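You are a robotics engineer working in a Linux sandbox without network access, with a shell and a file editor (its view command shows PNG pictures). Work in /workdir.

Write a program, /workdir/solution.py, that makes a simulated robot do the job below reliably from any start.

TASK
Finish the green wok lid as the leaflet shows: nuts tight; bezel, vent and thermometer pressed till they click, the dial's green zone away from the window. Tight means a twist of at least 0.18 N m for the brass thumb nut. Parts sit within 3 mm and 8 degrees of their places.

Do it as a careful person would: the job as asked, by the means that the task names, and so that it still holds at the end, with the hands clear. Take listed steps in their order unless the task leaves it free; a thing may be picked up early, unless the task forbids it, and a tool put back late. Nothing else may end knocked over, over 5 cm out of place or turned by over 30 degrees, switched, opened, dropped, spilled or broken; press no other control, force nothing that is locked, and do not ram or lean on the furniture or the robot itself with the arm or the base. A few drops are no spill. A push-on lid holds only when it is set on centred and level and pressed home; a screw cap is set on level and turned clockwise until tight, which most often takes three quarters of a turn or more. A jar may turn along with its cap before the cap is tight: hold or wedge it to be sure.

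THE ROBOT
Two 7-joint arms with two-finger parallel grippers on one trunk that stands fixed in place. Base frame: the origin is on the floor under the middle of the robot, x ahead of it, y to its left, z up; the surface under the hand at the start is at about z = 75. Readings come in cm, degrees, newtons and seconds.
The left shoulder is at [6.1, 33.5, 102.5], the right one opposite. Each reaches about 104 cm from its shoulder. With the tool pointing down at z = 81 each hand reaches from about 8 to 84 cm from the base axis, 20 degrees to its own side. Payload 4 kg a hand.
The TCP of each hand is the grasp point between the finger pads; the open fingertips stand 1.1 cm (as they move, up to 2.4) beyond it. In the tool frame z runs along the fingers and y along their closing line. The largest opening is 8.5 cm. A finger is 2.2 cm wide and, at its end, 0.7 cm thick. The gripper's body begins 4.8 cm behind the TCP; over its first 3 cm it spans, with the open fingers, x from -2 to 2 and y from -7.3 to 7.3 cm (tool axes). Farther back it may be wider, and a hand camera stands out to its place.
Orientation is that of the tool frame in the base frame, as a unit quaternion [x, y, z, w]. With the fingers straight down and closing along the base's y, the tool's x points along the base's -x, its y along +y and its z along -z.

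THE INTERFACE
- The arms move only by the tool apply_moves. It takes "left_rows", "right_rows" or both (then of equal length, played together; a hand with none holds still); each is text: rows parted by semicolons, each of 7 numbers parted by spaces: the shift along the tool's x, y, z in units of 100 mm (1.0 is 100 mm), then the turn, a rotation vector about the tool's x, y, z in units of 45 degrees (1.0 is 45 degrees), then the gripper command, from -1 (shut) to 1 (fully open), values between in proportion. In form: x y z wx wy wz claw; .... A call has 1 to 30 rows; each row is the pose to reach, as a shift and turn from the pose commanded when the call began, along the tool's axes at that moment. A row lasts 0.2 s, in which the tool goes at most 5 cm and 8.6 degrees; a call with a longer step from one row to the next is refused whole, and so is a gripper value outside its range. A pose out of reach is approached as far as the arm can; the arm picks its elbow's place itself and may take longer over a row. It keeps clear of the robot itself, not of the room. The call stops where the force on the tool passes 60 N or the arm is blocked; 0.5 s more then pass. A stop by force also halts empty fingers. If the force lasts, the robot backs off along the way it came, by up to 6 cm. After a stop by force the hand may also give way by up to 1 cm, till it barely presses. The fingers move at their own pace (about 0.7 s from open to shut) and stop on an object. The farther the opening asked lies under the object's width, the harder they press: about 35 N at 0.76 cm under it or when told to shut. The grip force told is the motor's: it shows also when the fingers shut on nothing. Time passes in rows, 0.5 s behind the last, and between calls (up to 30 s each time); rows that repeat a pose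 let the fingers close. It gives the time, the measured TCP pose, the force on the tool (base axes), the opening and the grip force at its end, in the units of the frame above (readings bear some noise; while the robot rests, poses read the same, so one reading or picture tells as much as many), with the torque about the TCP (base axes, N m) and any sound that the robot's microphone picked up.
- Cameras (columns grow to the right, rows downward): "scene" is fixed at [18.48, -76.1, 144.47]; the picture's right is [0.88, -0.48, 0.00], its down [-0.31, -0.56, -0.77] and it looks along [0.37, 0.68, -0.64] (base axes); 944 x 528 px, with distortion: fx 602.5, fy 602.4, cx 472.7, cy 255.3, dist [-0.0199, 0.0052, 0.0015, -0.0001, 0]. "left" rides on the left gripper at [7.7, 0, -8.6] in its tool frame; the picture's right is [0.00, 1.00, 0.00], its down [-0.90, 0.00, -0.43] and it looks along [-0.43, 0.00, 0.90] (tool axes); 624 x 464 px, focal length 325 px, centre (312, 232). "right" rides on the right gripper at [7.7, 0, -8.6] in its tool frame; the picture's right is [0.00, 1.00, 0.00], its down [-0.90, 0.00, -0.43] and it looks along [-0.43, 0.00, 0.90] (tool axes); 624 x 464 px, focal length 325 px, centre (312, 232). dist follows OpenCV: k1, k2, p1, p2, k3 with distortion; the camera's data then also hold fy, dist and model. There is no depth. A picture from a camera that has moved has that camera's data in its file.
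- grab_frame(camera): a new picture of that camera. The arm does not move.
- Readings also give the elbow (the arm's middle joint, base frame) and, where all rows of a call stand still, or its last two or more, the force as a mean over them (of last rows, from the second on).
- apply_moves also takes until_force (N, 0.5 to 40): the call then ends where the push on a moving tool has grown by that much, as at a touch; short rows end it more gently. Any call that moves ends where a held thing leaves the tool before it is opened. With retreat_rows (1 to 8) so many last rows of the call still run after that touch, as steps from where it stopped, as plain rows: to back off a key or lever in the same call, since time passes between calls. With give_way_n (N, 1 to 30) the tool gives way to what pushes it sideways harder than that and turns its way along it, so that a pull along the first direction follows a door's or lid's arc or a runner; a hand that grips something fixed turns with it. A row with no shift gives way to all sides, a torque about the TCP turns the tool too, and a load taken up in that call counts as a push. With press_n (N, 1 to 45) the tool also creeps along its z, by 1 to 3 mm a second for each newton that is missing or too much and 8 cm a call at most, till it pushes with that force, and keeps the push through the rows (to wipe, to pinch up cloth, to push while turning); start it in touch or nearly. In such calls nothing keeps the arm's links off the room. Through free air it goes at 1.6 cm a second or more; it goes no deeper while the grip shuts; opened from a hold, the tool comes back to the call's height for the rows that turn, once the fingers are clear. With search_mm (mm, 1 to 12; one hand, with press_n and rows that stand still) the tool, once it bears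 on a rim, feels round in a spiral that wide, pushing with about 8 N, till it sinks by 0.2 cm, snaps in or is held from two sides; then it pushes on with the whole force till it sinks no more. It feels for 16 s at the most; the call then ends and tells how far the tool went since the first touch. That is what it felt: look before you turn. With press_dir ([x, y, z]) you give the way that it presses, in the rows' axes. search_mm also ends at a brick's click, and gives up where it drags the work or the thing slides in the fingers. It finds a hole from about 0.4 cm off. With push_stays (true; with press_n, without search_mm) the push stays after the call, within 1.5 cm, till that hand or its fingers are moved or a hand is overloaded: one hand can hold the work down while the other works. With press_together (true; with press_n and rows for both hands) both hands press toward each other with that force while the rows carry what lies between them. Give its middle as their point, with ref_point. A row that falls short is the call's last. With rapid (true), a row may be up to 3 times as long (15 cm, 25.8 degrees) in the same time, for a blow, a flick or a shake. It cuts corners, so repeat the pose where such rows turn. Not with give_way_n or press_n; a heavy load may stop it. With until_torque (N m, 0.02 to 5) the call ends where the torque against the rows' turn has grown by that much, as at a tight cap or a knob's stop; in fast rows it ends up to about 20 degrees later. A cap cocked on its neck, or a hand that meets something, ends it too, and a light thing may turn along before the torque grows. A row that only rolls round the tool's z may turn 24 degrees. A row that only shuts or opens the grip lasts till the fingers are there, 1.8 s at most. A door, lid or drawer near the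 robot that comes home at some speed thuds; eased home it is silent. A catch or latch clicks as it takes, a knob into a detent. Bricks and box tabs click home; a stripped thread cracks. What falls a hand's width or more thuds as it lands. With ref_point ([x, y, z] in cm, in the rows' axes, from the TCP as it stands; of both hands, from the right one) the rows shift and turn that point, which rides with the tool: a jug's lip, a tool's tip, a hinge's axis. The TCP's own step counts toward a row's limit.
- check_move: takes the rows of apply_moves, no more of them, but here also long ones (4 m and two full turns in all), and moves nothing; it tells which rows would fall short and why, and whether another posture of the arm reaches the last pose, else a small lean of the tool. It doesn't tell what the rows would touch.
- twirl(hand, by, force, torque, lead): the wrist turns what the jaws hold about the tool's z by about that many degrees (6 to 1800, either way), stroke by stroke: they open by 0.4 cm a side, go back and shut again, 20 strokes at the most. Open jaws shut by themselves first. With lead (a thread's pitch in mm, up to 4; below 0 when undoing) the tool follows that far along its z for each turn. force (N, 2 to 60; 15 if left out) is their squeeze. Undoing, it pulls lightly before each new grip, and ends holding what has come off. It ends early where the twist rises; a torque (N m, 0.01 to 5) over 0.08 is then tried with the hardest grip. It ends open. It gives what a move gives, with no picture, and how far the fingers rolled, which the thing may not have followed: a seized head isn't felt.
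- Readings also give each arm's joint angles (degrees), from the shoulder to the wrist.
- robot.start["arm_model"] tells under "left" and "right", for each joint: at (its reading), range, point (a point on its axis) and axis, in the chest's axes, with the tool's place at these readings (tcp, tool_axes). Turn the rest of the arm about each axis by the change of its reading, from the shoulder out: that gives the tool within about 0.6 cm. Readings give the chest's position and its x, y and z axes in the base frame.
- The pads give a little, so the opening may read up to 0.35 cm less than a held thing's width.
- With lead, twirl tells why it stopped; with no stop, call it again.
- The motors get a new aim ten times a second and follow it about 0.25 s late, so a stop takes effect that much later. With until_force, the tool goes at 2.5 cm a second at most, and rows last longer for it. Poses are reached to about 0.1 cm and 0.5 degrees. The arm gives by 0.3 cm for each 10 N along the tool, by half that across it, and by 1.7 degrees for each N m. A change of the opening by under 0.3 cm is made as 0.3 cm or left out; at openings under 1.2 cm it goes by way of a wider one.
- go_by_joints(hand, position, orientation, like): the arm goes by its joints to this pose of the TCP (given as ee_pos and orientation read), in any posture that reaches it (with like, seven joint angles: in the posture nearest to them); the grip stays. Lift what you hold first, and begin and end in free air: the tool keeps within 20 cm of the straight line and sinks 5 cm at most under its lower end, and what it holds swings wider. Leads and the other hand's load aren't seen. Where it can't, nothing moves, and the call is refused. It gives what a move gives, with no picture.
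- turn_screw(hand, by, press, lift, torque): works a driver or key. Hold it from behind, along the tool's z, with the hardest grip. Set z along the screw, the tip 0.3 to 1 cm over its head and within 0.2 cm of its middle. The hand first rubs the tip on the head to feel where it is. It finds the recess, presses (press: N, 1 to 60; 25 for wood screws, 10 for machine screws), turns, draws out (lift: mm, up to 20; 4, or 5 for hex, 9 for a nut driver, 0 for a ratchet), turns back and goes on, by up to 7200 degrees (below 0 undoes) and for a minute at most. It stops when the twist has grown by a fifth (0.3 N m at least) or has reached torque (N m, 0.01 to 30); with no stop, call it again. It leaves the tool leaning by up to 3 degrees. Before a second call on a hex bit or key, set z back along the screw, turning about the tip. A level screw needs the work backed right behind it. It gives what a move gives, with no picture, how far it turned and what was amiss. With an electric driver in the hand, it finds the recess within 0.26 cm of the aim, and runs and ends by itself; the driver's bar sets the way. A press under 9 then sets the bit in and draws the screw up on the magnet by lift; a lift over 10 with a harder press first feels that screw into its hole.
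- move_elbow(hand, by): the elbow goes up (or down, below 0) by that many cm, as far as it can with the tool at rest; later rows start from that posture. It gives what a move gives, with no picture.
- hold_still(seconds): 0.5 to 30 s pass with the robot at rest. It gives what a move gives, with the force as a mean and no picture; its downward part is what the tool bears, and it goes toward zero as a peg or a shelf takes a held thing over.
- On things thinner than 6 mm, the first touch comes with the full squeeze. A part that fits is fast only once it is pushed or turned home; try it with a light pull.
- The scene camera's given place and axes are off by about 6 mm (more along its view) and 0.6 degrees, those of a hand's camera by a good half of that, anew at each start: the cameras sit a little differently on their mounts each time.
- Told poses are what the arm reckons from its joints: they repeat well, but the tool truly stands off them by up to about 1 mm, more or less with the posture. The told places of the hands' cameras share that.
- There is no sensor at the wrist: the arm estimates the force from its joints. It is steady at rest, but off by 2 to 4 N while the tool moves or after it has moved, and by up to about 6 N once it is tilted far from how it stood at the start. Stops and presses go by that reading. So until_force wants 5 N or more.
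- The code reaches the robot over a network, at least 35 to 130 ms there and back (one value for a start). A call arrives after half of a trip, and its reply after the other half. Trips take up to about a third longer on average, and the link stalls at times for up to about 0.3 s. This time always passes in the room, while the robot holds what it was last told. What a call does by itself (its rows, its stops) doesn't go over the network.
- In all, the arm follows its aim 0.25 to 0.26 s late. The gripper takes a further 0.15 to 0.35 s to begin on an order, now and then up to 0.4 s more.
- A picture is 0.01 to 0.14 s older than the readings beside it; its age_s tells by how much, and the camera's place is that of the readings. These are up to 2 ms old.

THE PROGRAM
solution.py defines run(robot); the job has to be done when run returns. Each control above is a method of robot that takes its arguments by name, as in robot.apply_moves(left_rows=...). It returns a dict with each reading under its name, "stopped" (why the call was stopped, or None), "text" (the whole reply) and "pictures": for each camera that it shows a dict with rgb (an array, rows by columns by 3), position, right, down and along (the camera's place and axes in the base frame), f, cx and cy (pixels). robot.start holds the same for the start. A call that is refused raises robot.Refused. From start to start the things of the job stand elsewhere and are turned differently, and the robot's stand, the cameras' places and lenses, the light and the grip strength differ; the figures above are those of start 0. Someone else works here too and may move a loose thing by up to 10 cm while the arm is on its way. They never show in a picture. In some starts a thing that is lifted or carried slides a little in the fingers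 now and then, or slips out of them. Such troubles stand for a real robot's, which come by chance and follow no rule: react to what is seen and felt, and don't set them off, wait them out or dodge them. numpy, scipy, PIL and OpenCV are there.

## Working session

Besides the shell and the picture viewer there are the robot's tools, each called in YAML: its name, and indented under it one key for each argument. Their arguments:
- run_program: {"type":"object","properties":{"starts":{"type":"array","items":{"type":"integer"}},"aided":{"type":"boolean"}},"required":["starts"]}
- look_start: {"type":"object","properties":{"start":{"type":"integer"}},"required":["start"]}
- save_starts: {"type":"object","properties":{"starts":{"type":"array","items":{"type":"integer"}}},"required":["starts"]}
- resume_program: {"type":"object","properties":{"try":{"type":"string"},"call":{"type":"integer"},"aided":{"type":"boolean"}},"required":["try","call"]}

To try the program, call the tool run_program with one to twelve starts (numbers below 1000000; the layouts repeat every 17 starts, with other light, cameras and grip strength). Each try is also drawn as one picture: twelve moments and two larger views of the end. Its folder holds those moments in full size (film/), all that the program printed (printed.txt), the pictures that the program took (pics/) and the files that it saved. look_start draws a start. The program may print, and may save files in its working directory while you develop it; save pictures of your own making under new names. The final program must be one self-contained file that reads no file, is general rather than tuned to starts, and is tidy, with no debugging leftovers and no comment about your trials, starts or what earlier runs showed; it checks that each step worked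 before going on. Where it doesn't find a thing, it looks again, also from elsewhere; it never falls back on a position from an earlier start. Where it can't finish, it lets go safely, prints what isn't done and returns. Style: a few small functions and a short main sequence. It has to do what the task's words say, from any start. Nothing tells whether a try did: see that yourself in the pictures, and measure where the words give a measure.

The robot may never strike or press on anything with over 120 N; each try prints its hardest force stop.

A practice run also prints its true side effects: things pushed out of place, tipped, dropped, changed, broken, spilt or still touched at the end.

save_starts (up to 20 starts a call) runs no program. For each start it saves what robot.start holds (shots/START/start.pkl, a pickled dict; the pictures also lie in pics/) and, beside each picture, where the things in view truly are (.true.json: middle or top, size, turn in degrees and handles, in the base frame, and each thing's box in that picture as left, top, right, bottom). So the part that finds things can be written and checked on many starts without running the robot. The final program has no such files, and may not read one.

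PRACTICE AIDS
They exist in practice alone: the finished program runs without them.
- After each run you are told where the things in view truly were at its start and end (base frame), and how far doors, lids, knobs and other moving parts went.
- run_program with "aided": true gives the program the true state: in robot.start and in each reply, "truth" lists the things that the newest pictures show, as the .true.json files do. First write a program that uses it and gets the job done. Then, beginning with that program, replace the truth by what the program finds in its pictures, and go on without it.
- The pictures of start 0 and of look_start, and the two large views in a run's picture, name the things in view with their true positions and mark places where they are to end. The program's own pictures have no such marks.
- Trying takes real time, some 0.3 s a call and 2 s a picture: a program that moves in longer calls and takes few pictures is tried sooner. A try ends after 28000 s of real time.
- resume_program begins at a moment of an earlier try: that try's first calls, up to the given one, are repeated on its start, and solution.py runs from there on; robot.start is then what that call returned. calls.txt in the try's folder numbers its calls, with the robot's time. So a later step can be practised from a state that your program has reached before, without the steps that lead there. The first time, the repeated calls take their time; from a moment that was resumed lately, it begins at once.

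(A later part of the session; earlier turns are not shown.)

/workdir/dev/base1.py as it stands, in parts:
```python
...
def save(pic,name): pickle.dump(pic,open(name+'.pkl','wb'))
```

View /workdir/v/b.png

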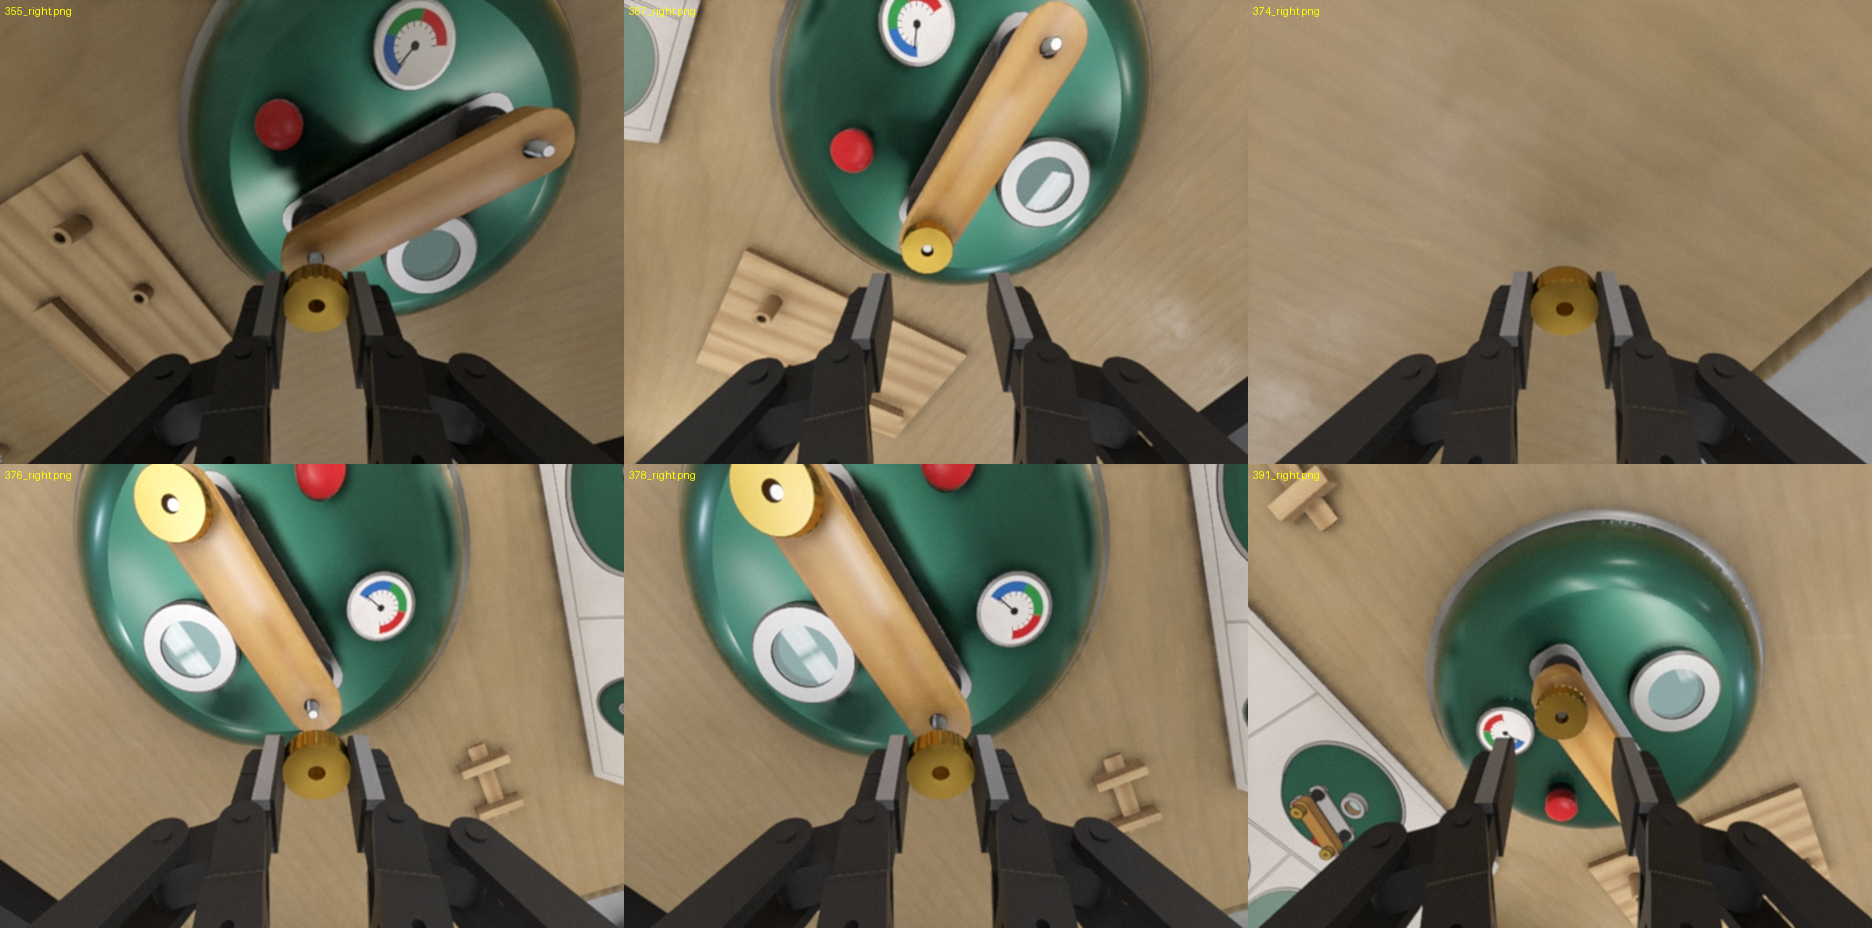

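run_program:
  starts: [182,183,184,185,190,199,200,201,202,207]

```text
start 182: the program ran to its end; ended at 925 s after 286 calls; force stops 0; side effects: none; picture: runs/030_start182/film.png
truly, at the start (base frame, cm): green wok lid middle [64.2, 5.0, 80.5], turned -2.0 degrees; orange window seal middle [58.1, 33.3, 77.0], turned -90.0 degrees; window pane middle [65.8, 33.4, 77.0], turned -85.0 degrees; heat shield middle [75.8, -21.5, 76.3], turned -90.0 degrees; beech lid bar middle [65.5, -18.0, 75.8], turned -99.0 degrees; white heat washer middle [57.1, -25.8, 75.4], turned -80.0 degrees; black lid post middle [53.6, -37.5, 76.4], turned 125.0 degrees; white heat washer middle [86.4, -18.1, 75.4], turned 159.0 degrees; black lid post middle [51.3, -31.6, 76.4], turned -86.0 degrees; window bezel middle [52.6, 43.4, 75.6], turned 17.0 degrees; black vent grommet middle [50.2, 28.6, 75.7], turned 104.0 degrees; red steam valve middle [68.1, 42.2, 76.0], turned 98.0 degrees; lid thermometer middle [62.2, 26.2, 77.6], turned 144.0 degrees; brass thumb nut middle [57.6, -14.8, 75.7], turned 165.0 degrees; brass thumb nut middle [73.5, -34.4, 75.7], turned -170.0 degrees
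truly, at the end (base frame, cm): green wok lid middle [63.0, 4.7, 80.5], turned -5.0 degrees; window pane middle [62.4, -0.9, 80.2], turned -120.0 degrees; heat shield middle [63.0, 4.7, 80.4], turned 175.0 degrees; beech lid bar middle [63.1, 4.7, 84.2], turned 175.0 degrees; black lid post middle [57.8, 5.2, 82.0], turned 160.0 degrees; black lid post middle [68.2, 4.2, 82.0], turned -130.0 degrees; window bezel middle [62.6, -0.9, 80.2], turned -29.0 degrees; black vent grommet middle [59.5, 10.8, 79.7], turned 90.0 degrees; red steam valve middle [59.5, 10.8, 80.6], turned 63.0 degrees; lid thermometer middle [67.1, 10.0, 78.9], turned -5.0 degrees; brass thumb nut middle [68.2, 4.3, 85.6], turned 140.0 degrees; brass thumb nut middle [57.8, 5.1, 85.6], turned -164.0 degrees; eye nut middle [56.3, 54.4, 77.0], turned -90.0 degrees; eye nut middle [56.3, 61.2, 77.0], turned -90.0 degrees; black grip end middle [63.3, 61.2, 76.5], turned -90.0 degrees; beech grip end middle [63.3, 68.0, 76.5], turned -90.0 degrees
The lid is finished.

start 183: the program ran to its end; ended at 951 s after 294 calls; force stops 0; side effects: none; picture: runs/030_start183/film.png
truly, at the start (base frame, cm): green wok lid middle [60.3, -6.0, 80.5], turned -90.0 degrees; orange window seal middle [53.1, 23.3, 77.0], turned -90.0 degrees; window pane middle [60.9, 23.3, 77.0], turned -90.0 degrees; heat shield middle [70.8, -31.5, 76.3], turned -90.0 degrees; beech lid bar middle [62.0, -34.9, 75.8], turned -107.0 degrees; white heat washer middle [52.2, -33.3, 75.4], turned -151.0 degrees; black lid post middle [38.8, -4.1, 76.4], turned -93.0 degrees; white heat washer middle [76.7, -24.1, 75.4], turned 136.0 degrees; black lid post middle [54.1, -45.7, 76.4], turned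 175.0 degrees; window bezel middle [46.9, 14.6, 76.1], turned -103.0 degrees; black vent grommet middle [58.7, 10.5, 76.1], turned 174.0 degrees; red steam valve middle [58.4, 17.7, 76.8], turned -136.0 degrees; lid thermometer middle [38.2, 14.6, 76.8], turned -64.0 degrees; brass thumb nut middle [41.6, -23.5, 75.7], turned 179.0 degrees; brass thumb nut middle [55.0, -26.5, 75.7], turned -124.0 degrees; eye nut middle [51.3, 44.4, 77.0], turned -90.0 degrees
truly, at the end (base frame, cm): green wok lid middle [60.2, -5.8, 80.5], turned -90.0 degrees; window pane middle [54.5, -5.8, 80.2], turned -121.0 degrees; heat shield middle [60.1, -5.9, 80.4], turned -90.0 degrees; beech lid bar middle [60.2, -5.9, 84.2], turned -90.0 degrees; black lid post middle [60.2, -0.7, 82.0], turned -104.0 degrees; black lid post middle [60.2, -11.0, 82.0], turned -146.0 degrees; window bezel middle [54.6, -5.8, 80.2], turned -136.0 degrees; black vent grommet middle [66.0, -1.8, 79.7], turned -49.0 degrees; red steam valve middle [66.0, -1.8, 80.6], turned -147.0 degrees; lid thermometer middle [65.8, -9.4, 78.9], turned -90.0 degrees; brass thumb nut middle [60.2, -11.0, 85.6], turned 155.0 degrees; brass thumb nut middle [60.2, -0.6, 85.6], turned -128.0 degrees; eye nut middle [51.3, 51.2, 77.0], turned -90.0 degrees; eye nut middle [51.3, 58.0, 77.0], turned -90.0 degrees; eye nut middle [51.3, 44.4, 77.0], turned -90.0 degrees; black grip end middle [58.3, 51.2, 76.5], turned -90.0 degrees
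The lid is finished.

start 184: the program ran to its end; ended at 1114 s after 351 calls; force stops 0; side effects: none; picture: runs/030_start184/film.png
truly, at the start (base frame, cm): green wok lid middle [65.3, -6.0, 80.5], turned -90.0 degrees; orange window seal middle [58.1, 23.3, 77.0], turned -90.0 degrees; window pane middle [65.9, 23.3, 77.0], turned -90.0 degrees; heat shield middle [75.8, -31.5, 76.3], turned -90.0 degrees; beech lid bar middle [64.9, -36.0, 75.8], turned -78.0 degrees; white heat washer middle [52.2, -27.8, 75.4], turned 70.0 degrees; black lid post middle [57.4, -28.2, 76.4], turned -88.0 degrees; white heat washer middle [44.6, -41.7, 75.4], turned 112.0 degrees; black lid post middle [46.9, -12.7, 76.4], turned 74.0 degrees; window bezel middle [73.6, 27.6, 76.3], turned -165.0 degrees; black vent grommet middle [70.6, 12.5, 76.5], turned -92.0 degrees; red steam valve middle [48.2, 2.1, 76.0], turned -54.0 degrees; lid thermometer middle [47.0, 28.9, 76.8], turned -122.0 degrees; brass thumb nut middle [85.1, -38.6, 75.7], turned 75.0 degrees; brass thumb nut middle [54.3, -36.4, 75.7], turned 166.0 degrees
truly, at the end (base frame, cm): green wok lid middle [65.4, -6.2, 80.5], turned -91.0 degrees; window pane middle [59.9, -6.2, 80.2], turned -121.0 degrees; heat shield middle [65.4, -6.3, 80.4], turned -91.0 degrees; beech lid bar middle [65.4, -6.2, 84.2], turned -91.0 degrees; black lid post middle [65.4, -11.4, 82.0], turned -77.0 degrees; black lid post middle [65.4, -1.0, 82.0], turned 74.0 degrees; window bezel middle [59.8, -6.1, 80.2], turned 153.0 degrees; black vent grommet middle [71.3, -2.3, 79.7], turned -112.0 degrees; red steam valve middle [71.3, -2.3, 80.6], turned -105.0 degrees; lid thermometer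 middle [71.0, -9.9, 78.9], turned -91.0 degrees; brass thumb nut middle [65.4, -11.4, 85.6], turned 96.0 degrees; brass thumb nut middle [65.5, -1.0, 85.6], turned 101.0 degrees; eye nut middle [56.3, 58.0, 77.0], turned -90.0 degrees; eye nut middle [56.3, 44.4, 77.0], turned -90.0 degrees; black grip end middle [63.3, 51.2, 76.5], turned -90.0 degrees; beech grip end middle [63.3, 58.0, 76.5], turned -90.0 degrees
grommet: the fingers did not get the grommet
nut: the nut has left the fingers
The lid is finished.

start 185: the program ran to its end; ended at 925 s after 283 calls; force stops 0; side effects: none; picture: runs/030_start185/film.png
truly, at the start (base frame, cm): green wok lid middle [62.6, -3.0, 80.5], turned -87.0 degrees; orange window seal middle [53.1, 28.3, 77.0], turned -90.0 degrees; window pane middle [60.7, 27.7, 77.0], turned -95.0 degrees; heat shield middle [70.8, -26.5, 76.3], turned -90.0 degrees; beech lid bar middle [60.2, -30.6, 75.8], turned -87.0 degrees; white heat washer middle [80.4, -34.8, 75.4], turned -153.0 degrees; black lid post middle [54.4, -25.1, 76.4], turned -88.0 degrees; white heat washer middle [37.6, -18.5, 75.4], turned 109.0 degrees; black lid post middle [45.3, -24.2, 76.4], turned 117.0 degrees; window bezel middle [36.6, 30.4, 75.6], turned -152.0 degrees; black vent grommet middle [39.8, -8.7, 75.7], turned -162.0 degrees; red steam valve middle [40.9, 8.0, 76.0], turned -49.0 degrees; lid thermometer middle [40.4, 17.6, 76.8], turned 160.0 degrees; brass thumb nut middle [63.0, -42.8, 75.7], turned 66.0 degrees; brass thumb nut middle [31.8, -18.2, 75.7], turned 101.0 degrees; eye nut middle [51.3, 49.4, 77.0], turned -90.0 degrees
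truly, at the end (base frame, cm): green wok lid middle [62.7, -3.2, 80.5], turned -87.0 degrees; window pane middle [57.1, -3.5, 80.2], turned -124.0 degrees; heat shield middle [62.6, -3.2, 80.4], turned -87.0 degrees; beech lid bar middle [62.7, -3.2, 84.2], turned -87.0 degrees; white heat washer middle [63.0, -8.4, 79.9], turned -131.0 degrees; black lid post middle [62.5, 2.0, 82.0], turned -67.0 degrees; black lid post middle [63.0, -8.4, 82.0], turned 129.0 degrees; window bezel middle [57.1, -3.4, 80.2], turned 178.0 degrees; black vent grommet middle [68.3, 1.1, 79.7], turned -136.0 degrees; red steam valve middle [68.3, 1.1, 80.6], turned -46.0 degrees; lid thermometer middle [68.5, -6.5, 79.0], turned -86.0 degrees; brass thumb nut middle [62.9, -8.4, 85.6], turned 62.0 degrees; brass thumb nut middle [62.4, 2.0, 85.6], turned 106.0 degrees; eye nut middle [51.3, 56.2, 77.0], turned -90.0 degrees; eye nut middle [51.3, 49.4, 77.0], turned -90.0 degrees; eye nut middle [51.3, 63.0, 77.0], turned -90.0 degrees
The lid is finished.

start 190: the program ran to its end; ended at 1120 s after 367 calls; force stops 0; side effects: none; picture: runs/030_start190/film.png
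truly, at the start (base frame, cm): green wok lid middle [69.6, -7.7, 80.5], turned -89.0 degrees; orange window seal middle [63.1, 23.3, 77.0], turned -90.0 degrees; window pane middle [70.9, 23.3, 77.0], turned -90.0 degrees; heat shield middle [80.8, -31.5, 76.3], turned -90.0 degrees; beech lid bar middle [75.2, -35.0, 75.8], turned -83.0 degrees; white heat washer middle [50.5, -2.1, 75.4], turned -153.0 degrees; black lid post middle [49.5, -17.5, 76.4], turned -24.0 degrees; white heat washer middle [62.4, -36.6, 75.4], turned -2.0 degrees; black lid post middle [48.6, -25.4, 76.4], turned -51.0 degrees; window bezel middle [61.4, 31.6, 75.6], turned -110.0 degrees; black vent grommet middle [79.3, 31.1, 75.7], turned 37.0 degrees; red steam valve middle [72.8, 15.9, 76.8], turned -76.0 degrees; lid thermometer middle [43.3, 3.4, 76.8], turned -150.0 degrees; brass thumb nut middle [63.4, -49.4, 75.7], turned 170.0 degrees; brass thumb nut middle [69.1, -29.5, 75.7], turned 28.0 degrees; eye nut middle [61.3, 44.4, 77.0], turned -90.0 degrees
truly, at the end (base frame, cm): green wok lid middle [67.3, -7.7, 80.5], turned -90.0 degrees; window pane middle [61.8, -7.7, 80.2], turned -120.0 degrees; heat shield middle [67.4, -7.6, 80.4], turned -90.0 degrees; beech lid bar middle [67.3, -7.7, 84.2], turned -90.0 degrees; white heat washer middle [67.4, -2.5, 79.9], turned -164.0 degrees; black lid post middle [67.4, -2.5, 82.0], turned -7.0 degrees; black lid post middle [67.4, -12.9, 82.0], turned -41.0 degrees; window bezel middle [61.7, -7.7, 80.2], turned -127.0 degrees; black vent grommet middle [73.1, -3.7, 79.7], turned 24.0 degrees; red steam valve middle [73.1, -3.7, 80.6], turned -23.0 degrees; lid thermometer middle [72.9, -11.3, 78.9], turned -91.0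 degrees; brass thumb nut middle [67.3, -2.5, 85.6], turned -178.0 degrees; brass thumb nut middle [67.3, -12.9, 85.6], turned 16.0 degrees; black grip end middle [68.3, 51.2, 76.5], turned -90.0 degrees; beech long grip middle [75.8, 51.2, 78.1], turned -90.0 degrees; black long grip middle [75.8, 58.0, 78.1], turned -90.0 degrees
valve: the valve is not where it seemed to be
washer: the washer has left the fingers
The lid is finished.

start 199: the program ran to its end; ended at 1148 s after 365 calls; force stops 0; side effects: none; picture: runs/030_start199/film.png
truly, at the start (base frame, cm): green wok lid middle [64.2, 5.0, 80.5], turned -2.0 degrees; orange window seal middle [58.1, 33.3, 77.0], turned -90.0 degrees; window pane middle [65.8, 33.4, 77.0], turned -85.0 degrees; heat shield middle [75.8, -21.5, 76.3], turned -90.0 degrees; beech lid bar middle [65.5, -18.0, 75.8], turned -99.0 degrees; white heat washer middle [57.1, -25.8, 75.4], turned -80.0 degrees; black lid post middle [53.6, -37.4, 76.4], turned 125.0 degrees; white heat washer middle [86.4, -18.0, 75.4], turned 159.0 degrees; black lid post middle [51.3, -31.6, 76.4], turned -86.0 degrees; window bezel middle [52.5, 43.5, 75.6], turned 17.0 degrees; black vent grommet middle [50.2, 28.6, 75.7], turned 104.0 degrees; red steam valve middle [68.1, 42.2, 76.0], turned 98.0 degrees; lid thermometer middle [62.2, 26.2, 77.6], turned 144.0 degrees; brass thumb nut middle [57.7, -14.8, 75.7], turned 166.0 degrees; brass thumb nut middle [73.5, -34.3, 75.7], turned -170.0 degrees; eye nut middle [56.3, 54.4, 77.0], turned -90.0 degrees
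truly, at the end (base frame, cm): green wok lid middle [64.3, 5.0, 80.5], turned -4.0 degrees; window pane middle [63.8, -0.6, 80.2], turned -92.0 degrees; heat shield middle [64.3, 5.0, 80.4], turned 176.0 degrees; beech lid bar middle [64.3, 5.0, 84.2], turned 175.0 degrees; black lid post middle [69.4, 4.5, 82.0], turned -133.0 degrees; black lid post middle [59.1, 5.4, 82.0], turned -56.0 degrees; window bezel middle [63.9, -0.6, 80.2], turned -34.0 degrees; black vent grommet middle [60.7, 11.1, 79.7], turned 79.0 degrees; red steam valve middle [60.7, 11.1, 80.6], turned 64.0 degrees; lid thermometer middle [68.3, 10.3, 78.9], turned -5.0 degrees; brass thumb nut middle [69.5, 4.6, 85.6], turned 114.0 degrees; brass thumb nut middle [59.1, 5.4, 85.6], turned -163.0 degrees; green grip end middle [63.3, 54.4, 76.5], turned -90.0 degrees; black grip end middle [63.3, 61.2, 76.5], turned -90.0 degrees; beech grip end middle [63.3, 68.0, 76.5], turned -90.0 degrees; green long grip middle [70.8, 54.4, 78.1], turned -90.0 degrees
pane: the pane has left the fingers
washer: the washer is not where it was
bar: the bar has left the fingers
The lid is finished.

start 200: the program ran to its end; ended at 1072 s after 335 calls; force stops 0; side effects: none; picture: runs/030_start200/film.png
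truly, at the start (base frame, cm): green wok lid middle [60.3, -6.0, 80.5], turned -90.0 degrees; orange window seal middle [53.1, 23.3, 77.0], turned -90.0 degrees; window pane middle [60.9, 23.3, 77.0], turned -90.0 degrees; heat shield middle [70.8, -31.5, 76.3], turned -90.0 degrees; beech lid bar middle [62.0, -34.9, 75.8], turned -107.0 degrees; white heat washer middle [52.2, -33.3, 75.4], turned -151.0 degrees; black lid post middle [38.8, -4.1, 76.4], turned -93.0 degrees; white heat washer middle [76.7, -24.1, 75.4], turned 136.0 degrees; black lid post middle [54.1, -45.6, 76.4], turned 175.0 degrees; window bezel middle [46.9, 14.7, 76.1], turned -103.0 degrees; black vent grommet middle [58.7, 10.5, 76.1], turned 174.0 degrees; red steam valve middle [58.4, 17.8, 76.8], turned -136.0 degrees; lid thermometer middle [38.2, 14.6, 76.8], turned -64.0 degrees; brass thumb nut middle [41.7, -23.5, 75.7], turned 179.0 degrees; brass thumb nut middle [55.1, -26.5, 75.7], turned -124.0 degrees; eye nut middle [51.3, 44.4, 77.0], turned -90.0 degrees
truly, at the end (base frame, cm): green wok lid middle [60.3, -6.3, 80.5], turned -90.0 degrees; window pane middle [54.6, -6.3, 80.2], turned -121.0 degrees; heat shield middle [60.2, -6.3, 80.4], turned -90.0 degrees; beech lid bar middle [60.2, -6.3, 84.2], turned -91.0 degrees; black lid post middle [60.3, -1.1, 82.0], turned -104.0 degrees; black lid post middle [60.2, -11.5, 82.0], turned -144.0 degrees; window bezel middle [54.7, -6.3, 80.2], turned -131.0 degrees; black vent grommet middle [66.1, -2.3, 79.7], turned 89.0 degrees; red steam valve middle [66.1, -2.3, 80.6], turned -147.0 degrees; lid thermometer middle [65.8, -9.9, 78.9], turned -91.0 degrees; brass thumb nut middle [60.2, -11.5, 85.6], turned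 155.0 degrees; brass thumb nut middle [60.3, -1.1, 85.6], turned -131.0 degrees; eye nut middle [51.3, 44.4, 77.0], turned -90.0 degrees; black grip end middle [58.3, 51.2, 76.5], turned -90.0 degrees; green grip end middle [58.3, 44.4, 76.5], turned -90.0 degrees; beech long grip middle [65.8, 51.2, 78.1], turned -90.0 degrees
bezel: the bezel is not where it was
The lid is finished.

start 201: the program ran to its end; ended at 994 s after 302 calls; force stops 0; side effects: none; picture: runs/030_start201/film.png
truly, at the start (base frame, cm): green wok lid middle [65.3, -6.0, 80.5], turned -90.0 degrees; orange window seal middle [58.1, 23.3, 77.0], turned -90.0 degrees; window pane middle [65.9, 23.3, 77.0], turned -90.0 degrees; heat shield middle [75.8, -31.5, 76.3], turned -90.0 degrees; beech lid bar middle [64.8, -36.1, 75.8], turned -78.0 degrees; white heat washer middle [52.2, -27.8, 75.4], turned 70.0 degrees; black lid post middle [57.4, -28.2, 76.4], turned -88.0 degrees; white heat washer middle [44.6, -41.7, 75.4], turned 112.0 degrees; black lid post middle [46.9, -12.7, 76.4], turned 74.0 degrees; window bezel middle [73.6, 27.5, 76.3], turned -165.0 degrees; black vent grommet middle [70.6, 12.5, 76.5], turned -92.0 degrees; red steam valve middle [48.2, 2.1, 76.0], turned -55.0 degrees; lid thermometer middle [47.0, 28.9, 76.8], turned -122.0 degrees; brass thumb nut middle [85.0, -38.7, 75.7], turned 75.0 degrees; brass thumb nut middle [54.3, -36.4, 75.7], turned 166.0 degrees; eye nut middle [56.3, 44.4, 77.0], turned -90.0 degrees
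truly, at the end (base frame, cm): green wok lid middle [65.3, -5.6, 80.5], turned -90.0 degrees; heat shield middle [65.4, -5.6, 80.4], turned -90.0 degrees; beech lid bar middle [65.3, -5.6, 84.2], turned -90.0 degrees; black lid post middle [65.3, -10.8, 82.0], turned -68.0 degrees; black lid post middle [65.3, -0.4, 82.0], turned 115.0 degrees; window bezel middle [59.6, -5.6, 80.2], turned 155.0 degrees; black vent grommet middle [71.1, -1.6, 79.6], turned -119.0 degrees; red steam valve middle [71.1, -1.6, 80.6], turned -64.0 degrees; lid thermometer middle [70.9, -9.2, 78.9], turned -91.0 degrees; brass thumb nut middle [65.3, -10.8, 85.6], turned 94.0 degrees; eye nut middle [56.3, 51.2, 77.0], turned -90.0 degrees; eye nut middle [56.3, 58.0, 77.0], turned -90.0 degrees; eye nut middle [56.3, 44.4, 77.0], turned -90.0 degrees; black grip end middle [63.3, 51.2, 76.5], turned -90.0 degrees; beech grip end middle [63.3, 58.0, 76.5], turned -90.0 degrees; green grip end middle [63.3, 44.4, 76.5], turned -90.0 degrees
The lid is finished.

start 202: the program ran to its end; ended at 963 s after 299 calls; force stops 0; side effects: none; picture: runs/030_start202/film.png
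truly, at the start (base frame, cm): green wok lid middle [62.6, -3.0, 80.5], turned -87.0 degrees; orange window seal middle [53.1, 28.3, 77.0], turned -90.0 degrees; window pane middle [60.7, 27.8, 77.0], turned -95.0 degrees; heat shield middle [70.8, -26.5, 76.3], turned -90.0 degrees; beech lid bar middle [60.2, -30.5, 75.8], turned -87.0 degrees; white heat washer middle [80.4, -34.8, 75.4], turned -153.0 degrees; black lid post middle [54.5, -25.0, 76.4], turned -88.0 degrees; white heat washer middle [37.6, -18.5, 75.4], turned 109.0 degrees; black lid post middle [45.3, -24.2, 76.4], turned 117.0 degrees; window bezel middle [36.6, 30.4, 75.6], turned -152.0 degrees; black vent grommet middle [39.8, -8.6, 75.7], turned -162.0 degrees; red steam valve middle [40.9, 8.0, 76.0], turned -49.0 degrees; lid thermometer middle [40.4, 17.6, 76.8], turned 160.0 degrees; brass thumb nut middle [63.0, -42.8, 75.7], turned 66.0 degrees; brass thumb nut middle [31.9, -18.2, 75.7], turned 101.0 degrees; eye nut middle [51.3, 49.4, 77.0], turned -90.0 degrees
truly, at the end (base frame, cm): green wok lid middle [62.6, -2.9, 80.5], turned -87.0 degrees; window pane middle [57.1, -3.2, 80.2], turned -122.0 degrees; heat shield middle [62.6, -2.9, 80.4], turned -87.0 degrees; beech lid bar middle [62.6, -2.9, 84.2], turned -87.0 degrees; black lid post middle [62.4, 2.3, 82.0], turned -67.0 degrees; black lid post middle [62.8, -8.0, 82.0], turned 130.0 degrees; window bezel middle [57.0, -3.2, 80.2], turned 178.0 degrees; black vent grommet middle [68.2, 1.4, 79.7], turned -76.0 degrees; red steam valve middle [68.2, 1.4, 80.6], turned -36.0 degrees; lid thermometer middle [68.4, -6.2, 78.9], turned -87.0 degrees; brass thumb nut middle [62.4, 2.3, 85.6], turned 99.0 degrees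; eye nut middle [51.3, 56.2, 77.0], turned -90.0 degrees; eye nut middle [51.3, 49.4, 77.0], turned -90.0 degrees; eye nut middle [51.3, 63.0, 77.0], turned -90.0 degrees; black grip end middle [58.3, 56.2, 76.5], turned -90.0 degrees; green grip end middle [58.3, 49.4, 76.5], turned -90.0 degrees
The lid is finished.

start 207: the program ran to its end; ended at 1150 s after 364 calls; force stops 0; side effects: none; picture: runs/030_start207/film.png
truly, at the start (base frame, cm): green wok lid middle [69.6, -7.7, 80.5], turned -89.0 degrees; orange window seal middle [63.1, 23.3, 77.0], turned -90.0 degrees; window pane middle [70.9, 23.3, 77.0], turned -90.0 degrees; heat shield middle [80.8, -31.5, 76.3], turned -90.0 degrees; beech lid bar middle [75.2, -35.0, 75.8], turned -83.0 degrees; white heat washer middle [50.5, -2.1, 75.4], turned -153.0 degrees; black lid post middle [49.5, -17.5, 76.4], turned -24.0 degrees; white heat washer middle [62.4, -36.6, 75.4], turned -2.0 degrees; black lid post middle [48.6, -25.4, 76.4], turned -51.0 degrees; window bezel middle [61.4, 31.6, 75.6], turned -110.0 degrees; black vent grommet middle [79.3, 31.1, 75.7], turned 37.0 degrees; red steam valve middle [72.8, 15.9, 76.8], turned -76.0 degrees; lid thermometer middle [43.3, 3.4, 76.8], turned -150.0 degrees; brass thumb nut middle [63.4, -49.4, 75.7], turned 170.0 degrees; brass thumb nut middle [69.1, -29.5, 75.7], turned 28.0 degrees
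truly, at the end (base frame, cm): green wok lid middle [67.4, -7.3, 80.5], turned -89.0 degrees; window pane middle [61.9, -7.5, 80.2], turned -119.0 degrees; heat shield middle [67.4, -7.3, 80.4], turned -89.0 degrees; beech lid bar middle [67.4, -7.3, 84.2], turned -89.0 degrees; black lid post middle [67.4, -2.1, 82.0], turned -4.0 degrees; black lid post middle [67.5, -12.5, 82.0], turned -40.0 degrees; window bezel middle [61.8, -7.4, 80.2], turned -130.0 degrees; black vent grommet middle [73.2, -3.3, 79.7], turned 17.0 degrees; red steam valve middle [73.2, -3.3, 80.6], turned -86.0 degrees; lid thermometer middle [73.1, -10.9, 78.9], turned -92.0 degrees; brass thumb nut middle [67.4, -2.1, 85.6], turned -175.0 degrees; brass thumb nut middle [67.5, -12.5, 85.6], turned 11.0 degrees; eye nut middle [61.3, 51.2, 77.0], turned -90.0 degrees; eye nut middle [61.3, 58.0, 77.0], turned -90.0 degrees; eye nut middle [61.3, 44.4, 77.0], turned -90.0 degrees; black grip end middle [68.3, 51.2, 76.5], turned -90.0 degrees
bezel: the bezel is not on its place
The lid is finished.
```

```bash
cd /workdir; python3 dev/ends.py 030; cat dev/ends.py | head -40
```

```text
"""ends.py RUNPREFIX : last hand-camera picture of each try"""
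import sys,glob,os,cv2,numpy as np
tiles=[]
for d in sorted(glob.glob(f'/workdir/runs/{sys.argv[1]}_start*'),key=lambda d:int(d.split('start')[1])):
    fs=sorted(glob.glob(d+'/pics/*.png'),key=lambda p:int(os.path.basename(p).split('_')[0]))
    im=cv2.imread(fs[-1]); im=np.uint8(255*(im/255)**0.75); im=cv2.resize(im,None,fx=.72,fy=.72,interpolation=cv2.INTER_AREA)
    cv2.putText(im,d.split('start')[1],(5,22),0,.7,(0,255,255),2); tiles.append(im)
while len(tiles)%3: tiles.append(tiles[0]*0)
cv2.imwrite('/workdir/v/a.png',np.vstack([np.hstack(tiles[i:i+3]) for i in range(0,len(tiles),3)]))
```

View /workdir/v/a.png

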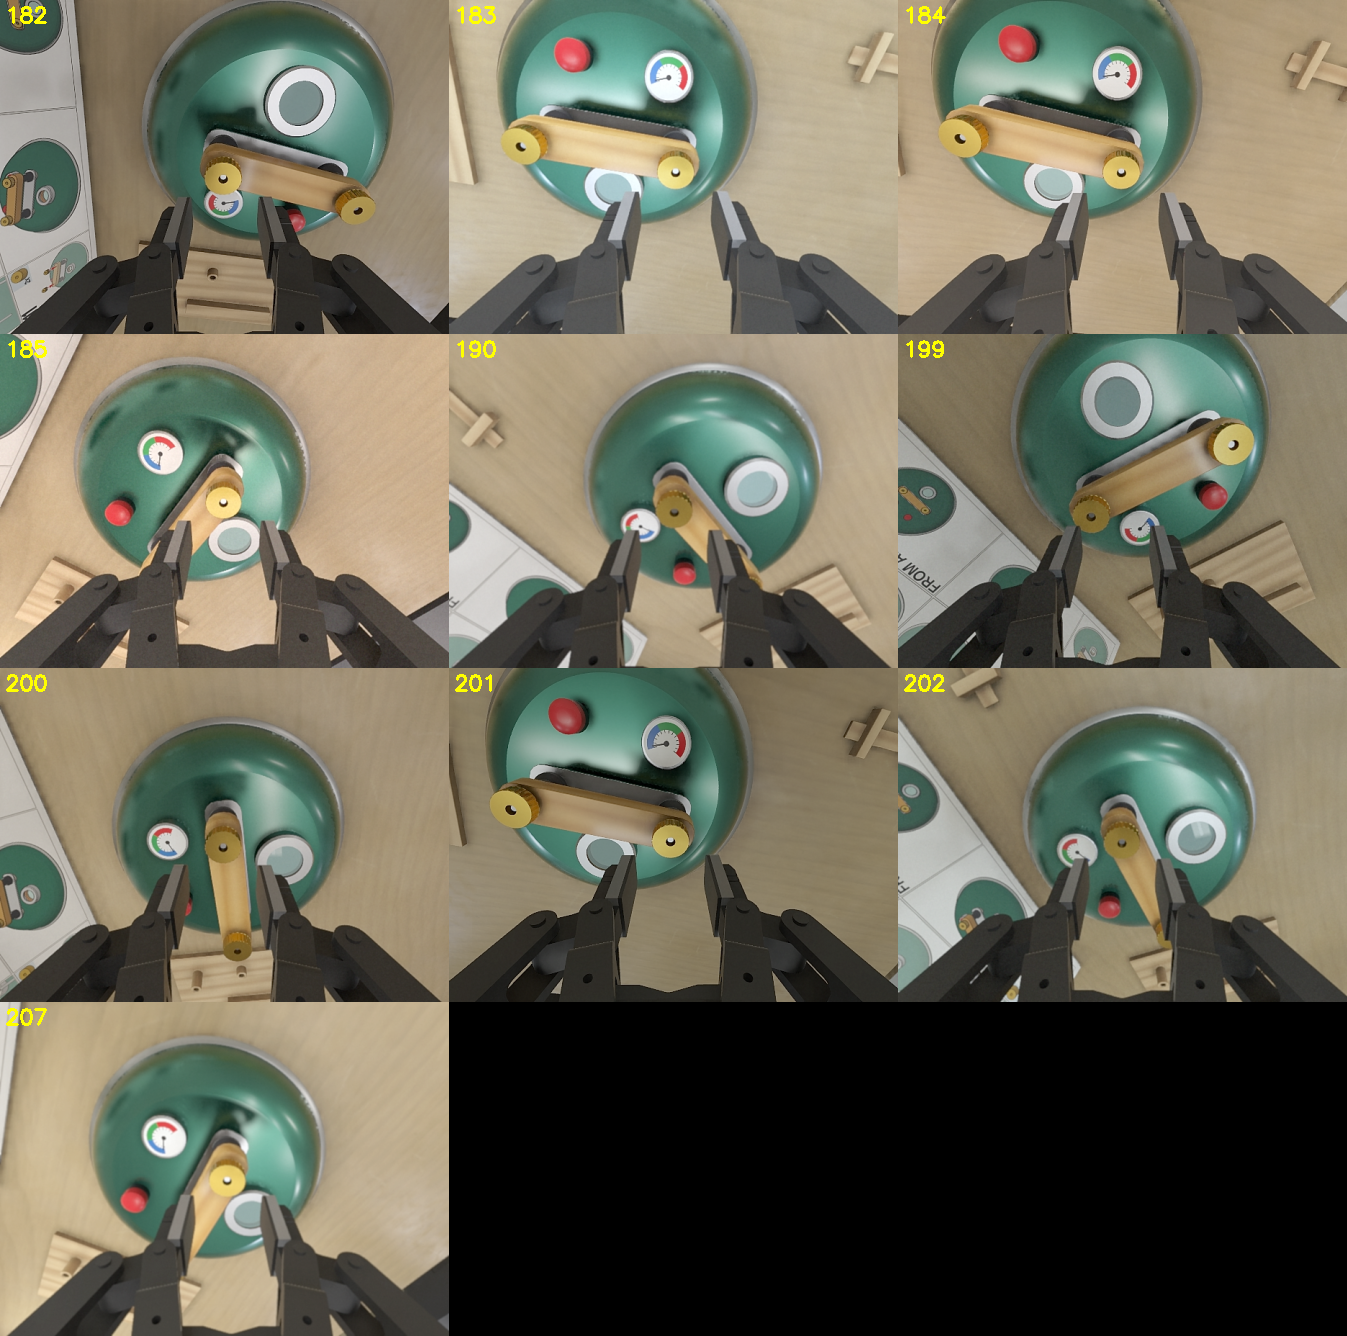

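```bash
cd /workdir; grep -n "is not on its place" -B12 -A3 solution.py | head -60; ls runs/030_start207/pics | grep png | head -60 | tr '\n' ' '; sed -n 55,125p runs/030_start207/calls.txt | tr '\n' ';'
```

```text
1579-    arm.play(np.array(turns + turns[-1:]) @ arm.tool, until_torque=0.5)
1580-    arm.open_to(width + CLEARANCE)
1581-    arm.rise(4)
1582-    return arm.look()
1583-
1584-
1585-def secure(bench, step, views):
1586-    """Checks a part on the lid and helps it home. Tells whether it is; if not, it counts as loose again."""
1587-    felt, locks, forces = np.inf, KINDS[step.name].locks, list(PUSHES)
1588-    for _ in range(6):
1589-        part = seen_in_place(bench, step, views)
1590-        if part.score < FAINT:
1591:            raise Setback(f'the {step.name} is not on its place')
1592-        bench.forget_one(step)
1593-        off = inverse(step.on(bench.lid)) @ part.where
1594-        gap, twist = max(off[2, 3], 0), heading(off[:3, 0]) * (step.name == 'thermometer')
000_left.png 000_right.png 000_scene.png 006_left.png 009_left.png 011_left.png 013_left.png 017_right.png 020_right.png 022_right.png 024_right.png 028_left.png 034_left.png 037_left.png 039_left.png 045_left.png 048_left.png 054_left.png 056_left.png 059_left.png 066_left.png 073_left.png 076_left.png 081_left.png 084_left.png 087_left.png 094_left.png 101_left.png 111_left.png 115_left.png 117_left.png 119_left.png 121_left.png 125_right.png 127_right.png 129_right.png 131_right.png 134_right.png 136_right.png 139_right.png 141_right.png 144_right.png 149_right.png 151_right.png 154_right.png 162_right.png 169_right.png 171_right.png 176_right.png 179_right.png 181_right.png 189_right.png 195_right.png 199_left.png 205_left.png 207_left.png 210_left.png 217_left.png 219_left.png 223_left.png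 55 120.2 s apply_moves;56 123.5 s apply_moves;57 124.7 s apply_moves;58 126.3 s apply_moves;59 126.4 s grab_frame;60 132.8 s apply_moves;61 132.9 s grab_frame;62 134.4 s apply_moves;63 136.4 s apply_moves;64 138.3 s apply_moves;65 139.4 s apply_moves;66 139.5 s grab_frame;67 143.6 s apply_moves;68 143.7 s grab_frame;69 146.1 s apply_moves;70 147.3 s apply_moves;71 147.4 s grab_frame;72 149.0 s apply_moves;73 150.6 s apply_moves;74 156.5 s apply_moves;75 157.7 s apply_moves;76 158.9 s apply_moves;77 159.0 s grab_frame;78 161.5 s apply_moves;79 162.9 s apply_moves;80 169.6 s apply_moves;81 170.8 s apply_moves;82 172.0 s apply_moves;83 172.1 s grab_frame;84 174.5 s apply_moves;85 175.9 s apply_moves;86 177.2 s apply_moves;87 178.3 s apply_moves;88 184.9 s apply_moves;89 186.1 s apply_moves;90 187.1 s apply_moves;91 188.3 s apply_moves;92 188.4 s grab_frame;93 194.1 s apply_moves;94 196.1 s apply_moves;95 196.2 s grab_frame;96 198.8 s apply_moves;97 198.9 s grab_frame;98 201.2 s apply_moves;99 201.3 s grab_frame;100 203.9 s apply_moves;101 204.0 s grab_frame;102 206.5 s apply_moves;103 208.5 s apply_moves;104 208.6 s grab_frame;105 211.2 s apply_moves;106 211.3 s grab_frame;107 213.6 s apply_moves;108 213.7 s grab_frame;109 216.3 s apply_moves;110 216.4 s grab_frame;111 249.8 s apply_moves;112 249.9 s grab_frame;113 254.5 s apply_moves;114 254.6 s grab_frame;115 265.2 s apply_moves;116 265.3 s grab_frame;117 269.9 s apply_moves;118 270.0 s grab_frame;119 279.9 s apply_moves;120 280.0 s grab_frame;121 281.5 s apply_moves;122 283.5 s apply_moves;123 285.2 s apply_moves;124 286.4 s apply_moves;125 286.5 s grab_frame;
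```

```bash
cd /workdir; python3 - <<'E'
import glob,os
from PIL import Image, ImageDraw
fs=sorted(glob.glob('runs/030_start207/pics/*.png'),key=lambda p:int(os.path.basename(p).split('_')[0]))
fs=[f for f in fs if 75<=int(os.path.basename(f).split('_')[0])<=175][:36]
W=Image.new('RGB',(312*6,232*((len(fs)+5)//6)))
for i,f in enumerate(fs):
    im=Image.open(f).convert('RGB').resize((312,232)); ImageDraw.Draw(im).text((5,5),f.split('/')[-1],fill=(255,255,0))
    W.paste(im,(312*(i%6),232*(i//6)))
W.save('v/b.png')
E
```

```text
(no output)
```

View /workdir/v/b.png

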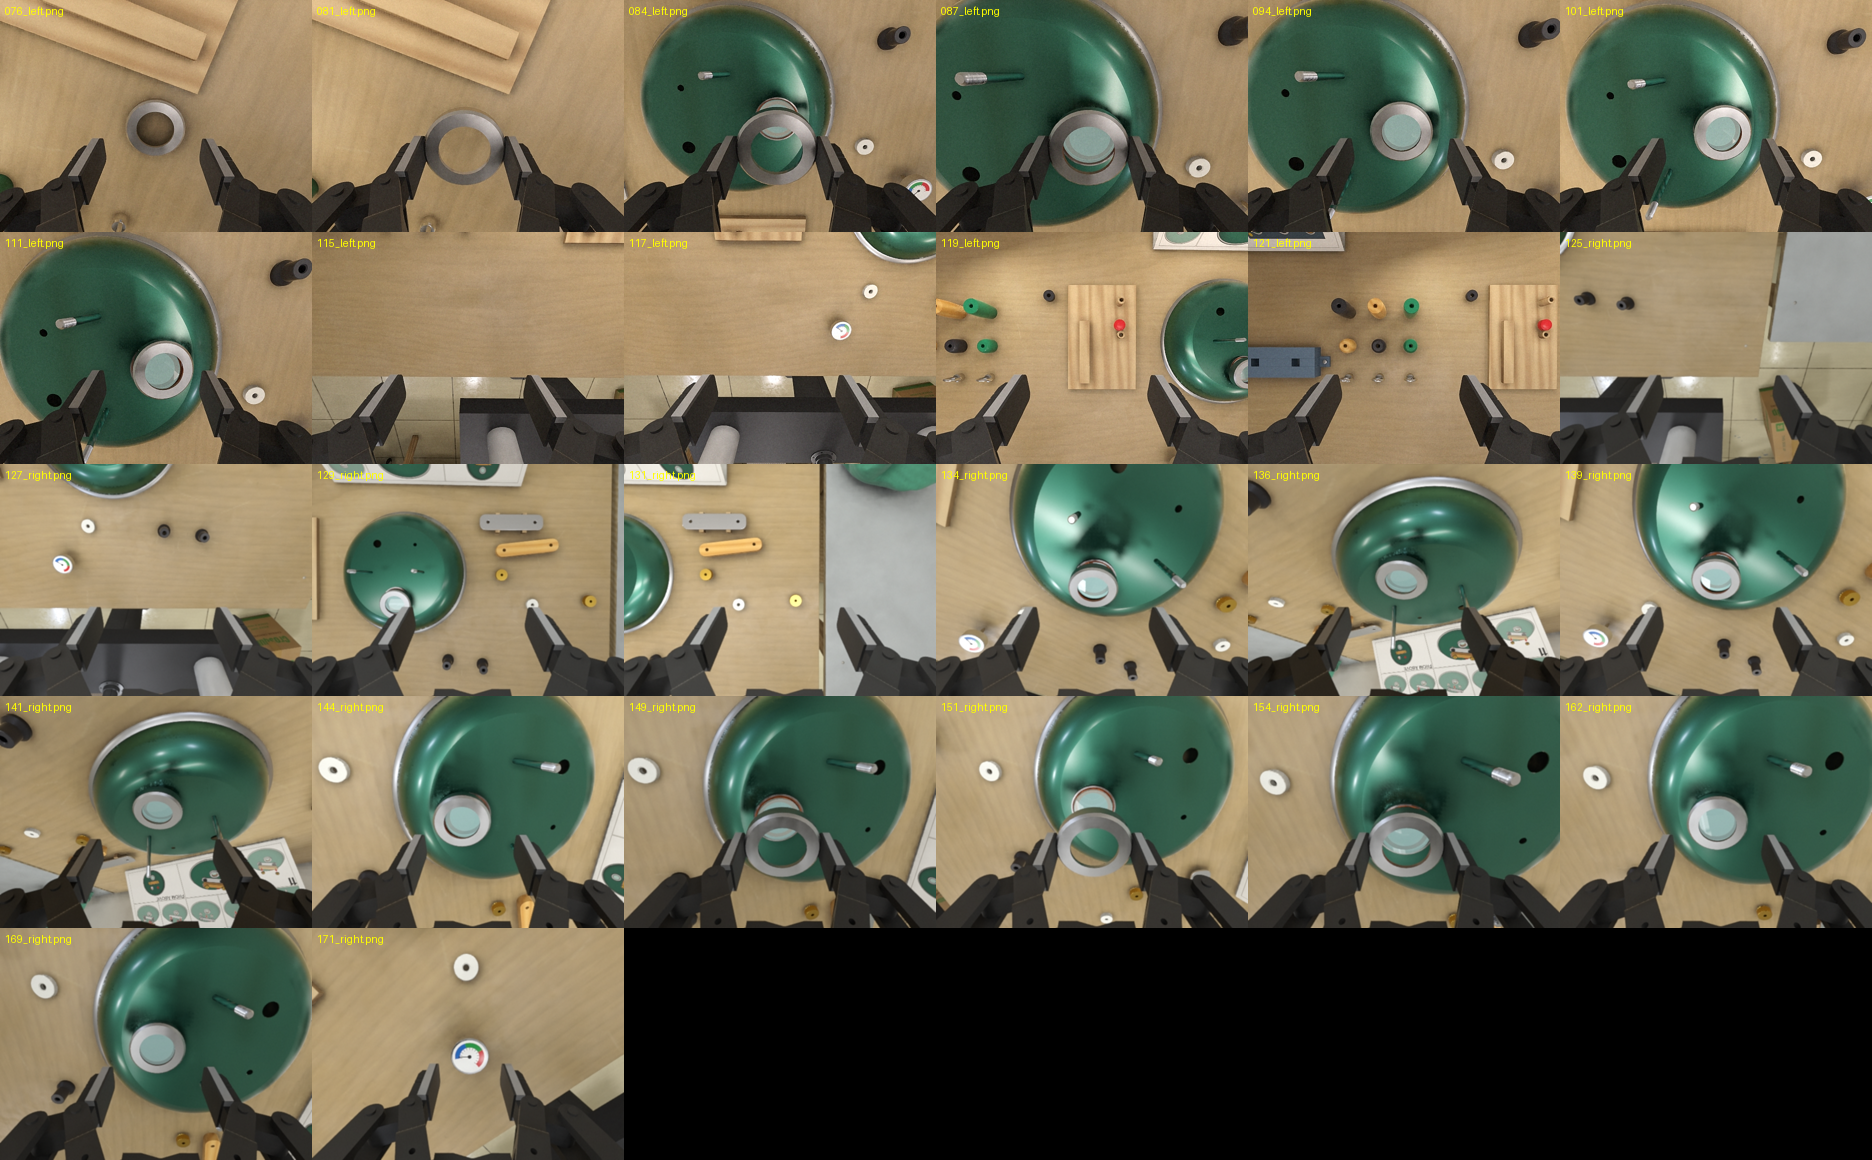

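```bash
cd /workdir; cmp solution.py runs/030_start207/solution.py && cmp solution.py runs/029_start170/solution.py && echo "solution.py is the file that ran"; python3 -m py_compile solution.py && echo compiles; cat runs/029_*/printed.txt runs/030_*/printed.txt | sed 's/^[a-z]*: the [a-z]* //; s/^[a-z]*: the fingers did not get.*/missed grip/; s/^did not get.*/missed grip/' | sort | uniq -c
```

```text
solution.py is the file that ran
compiles
     22 The lid is finished.
      8 has left the fingers
      1 is not on its place
      1 is not where it seemed to be
      3 is not where it was
      3 missed grip
```

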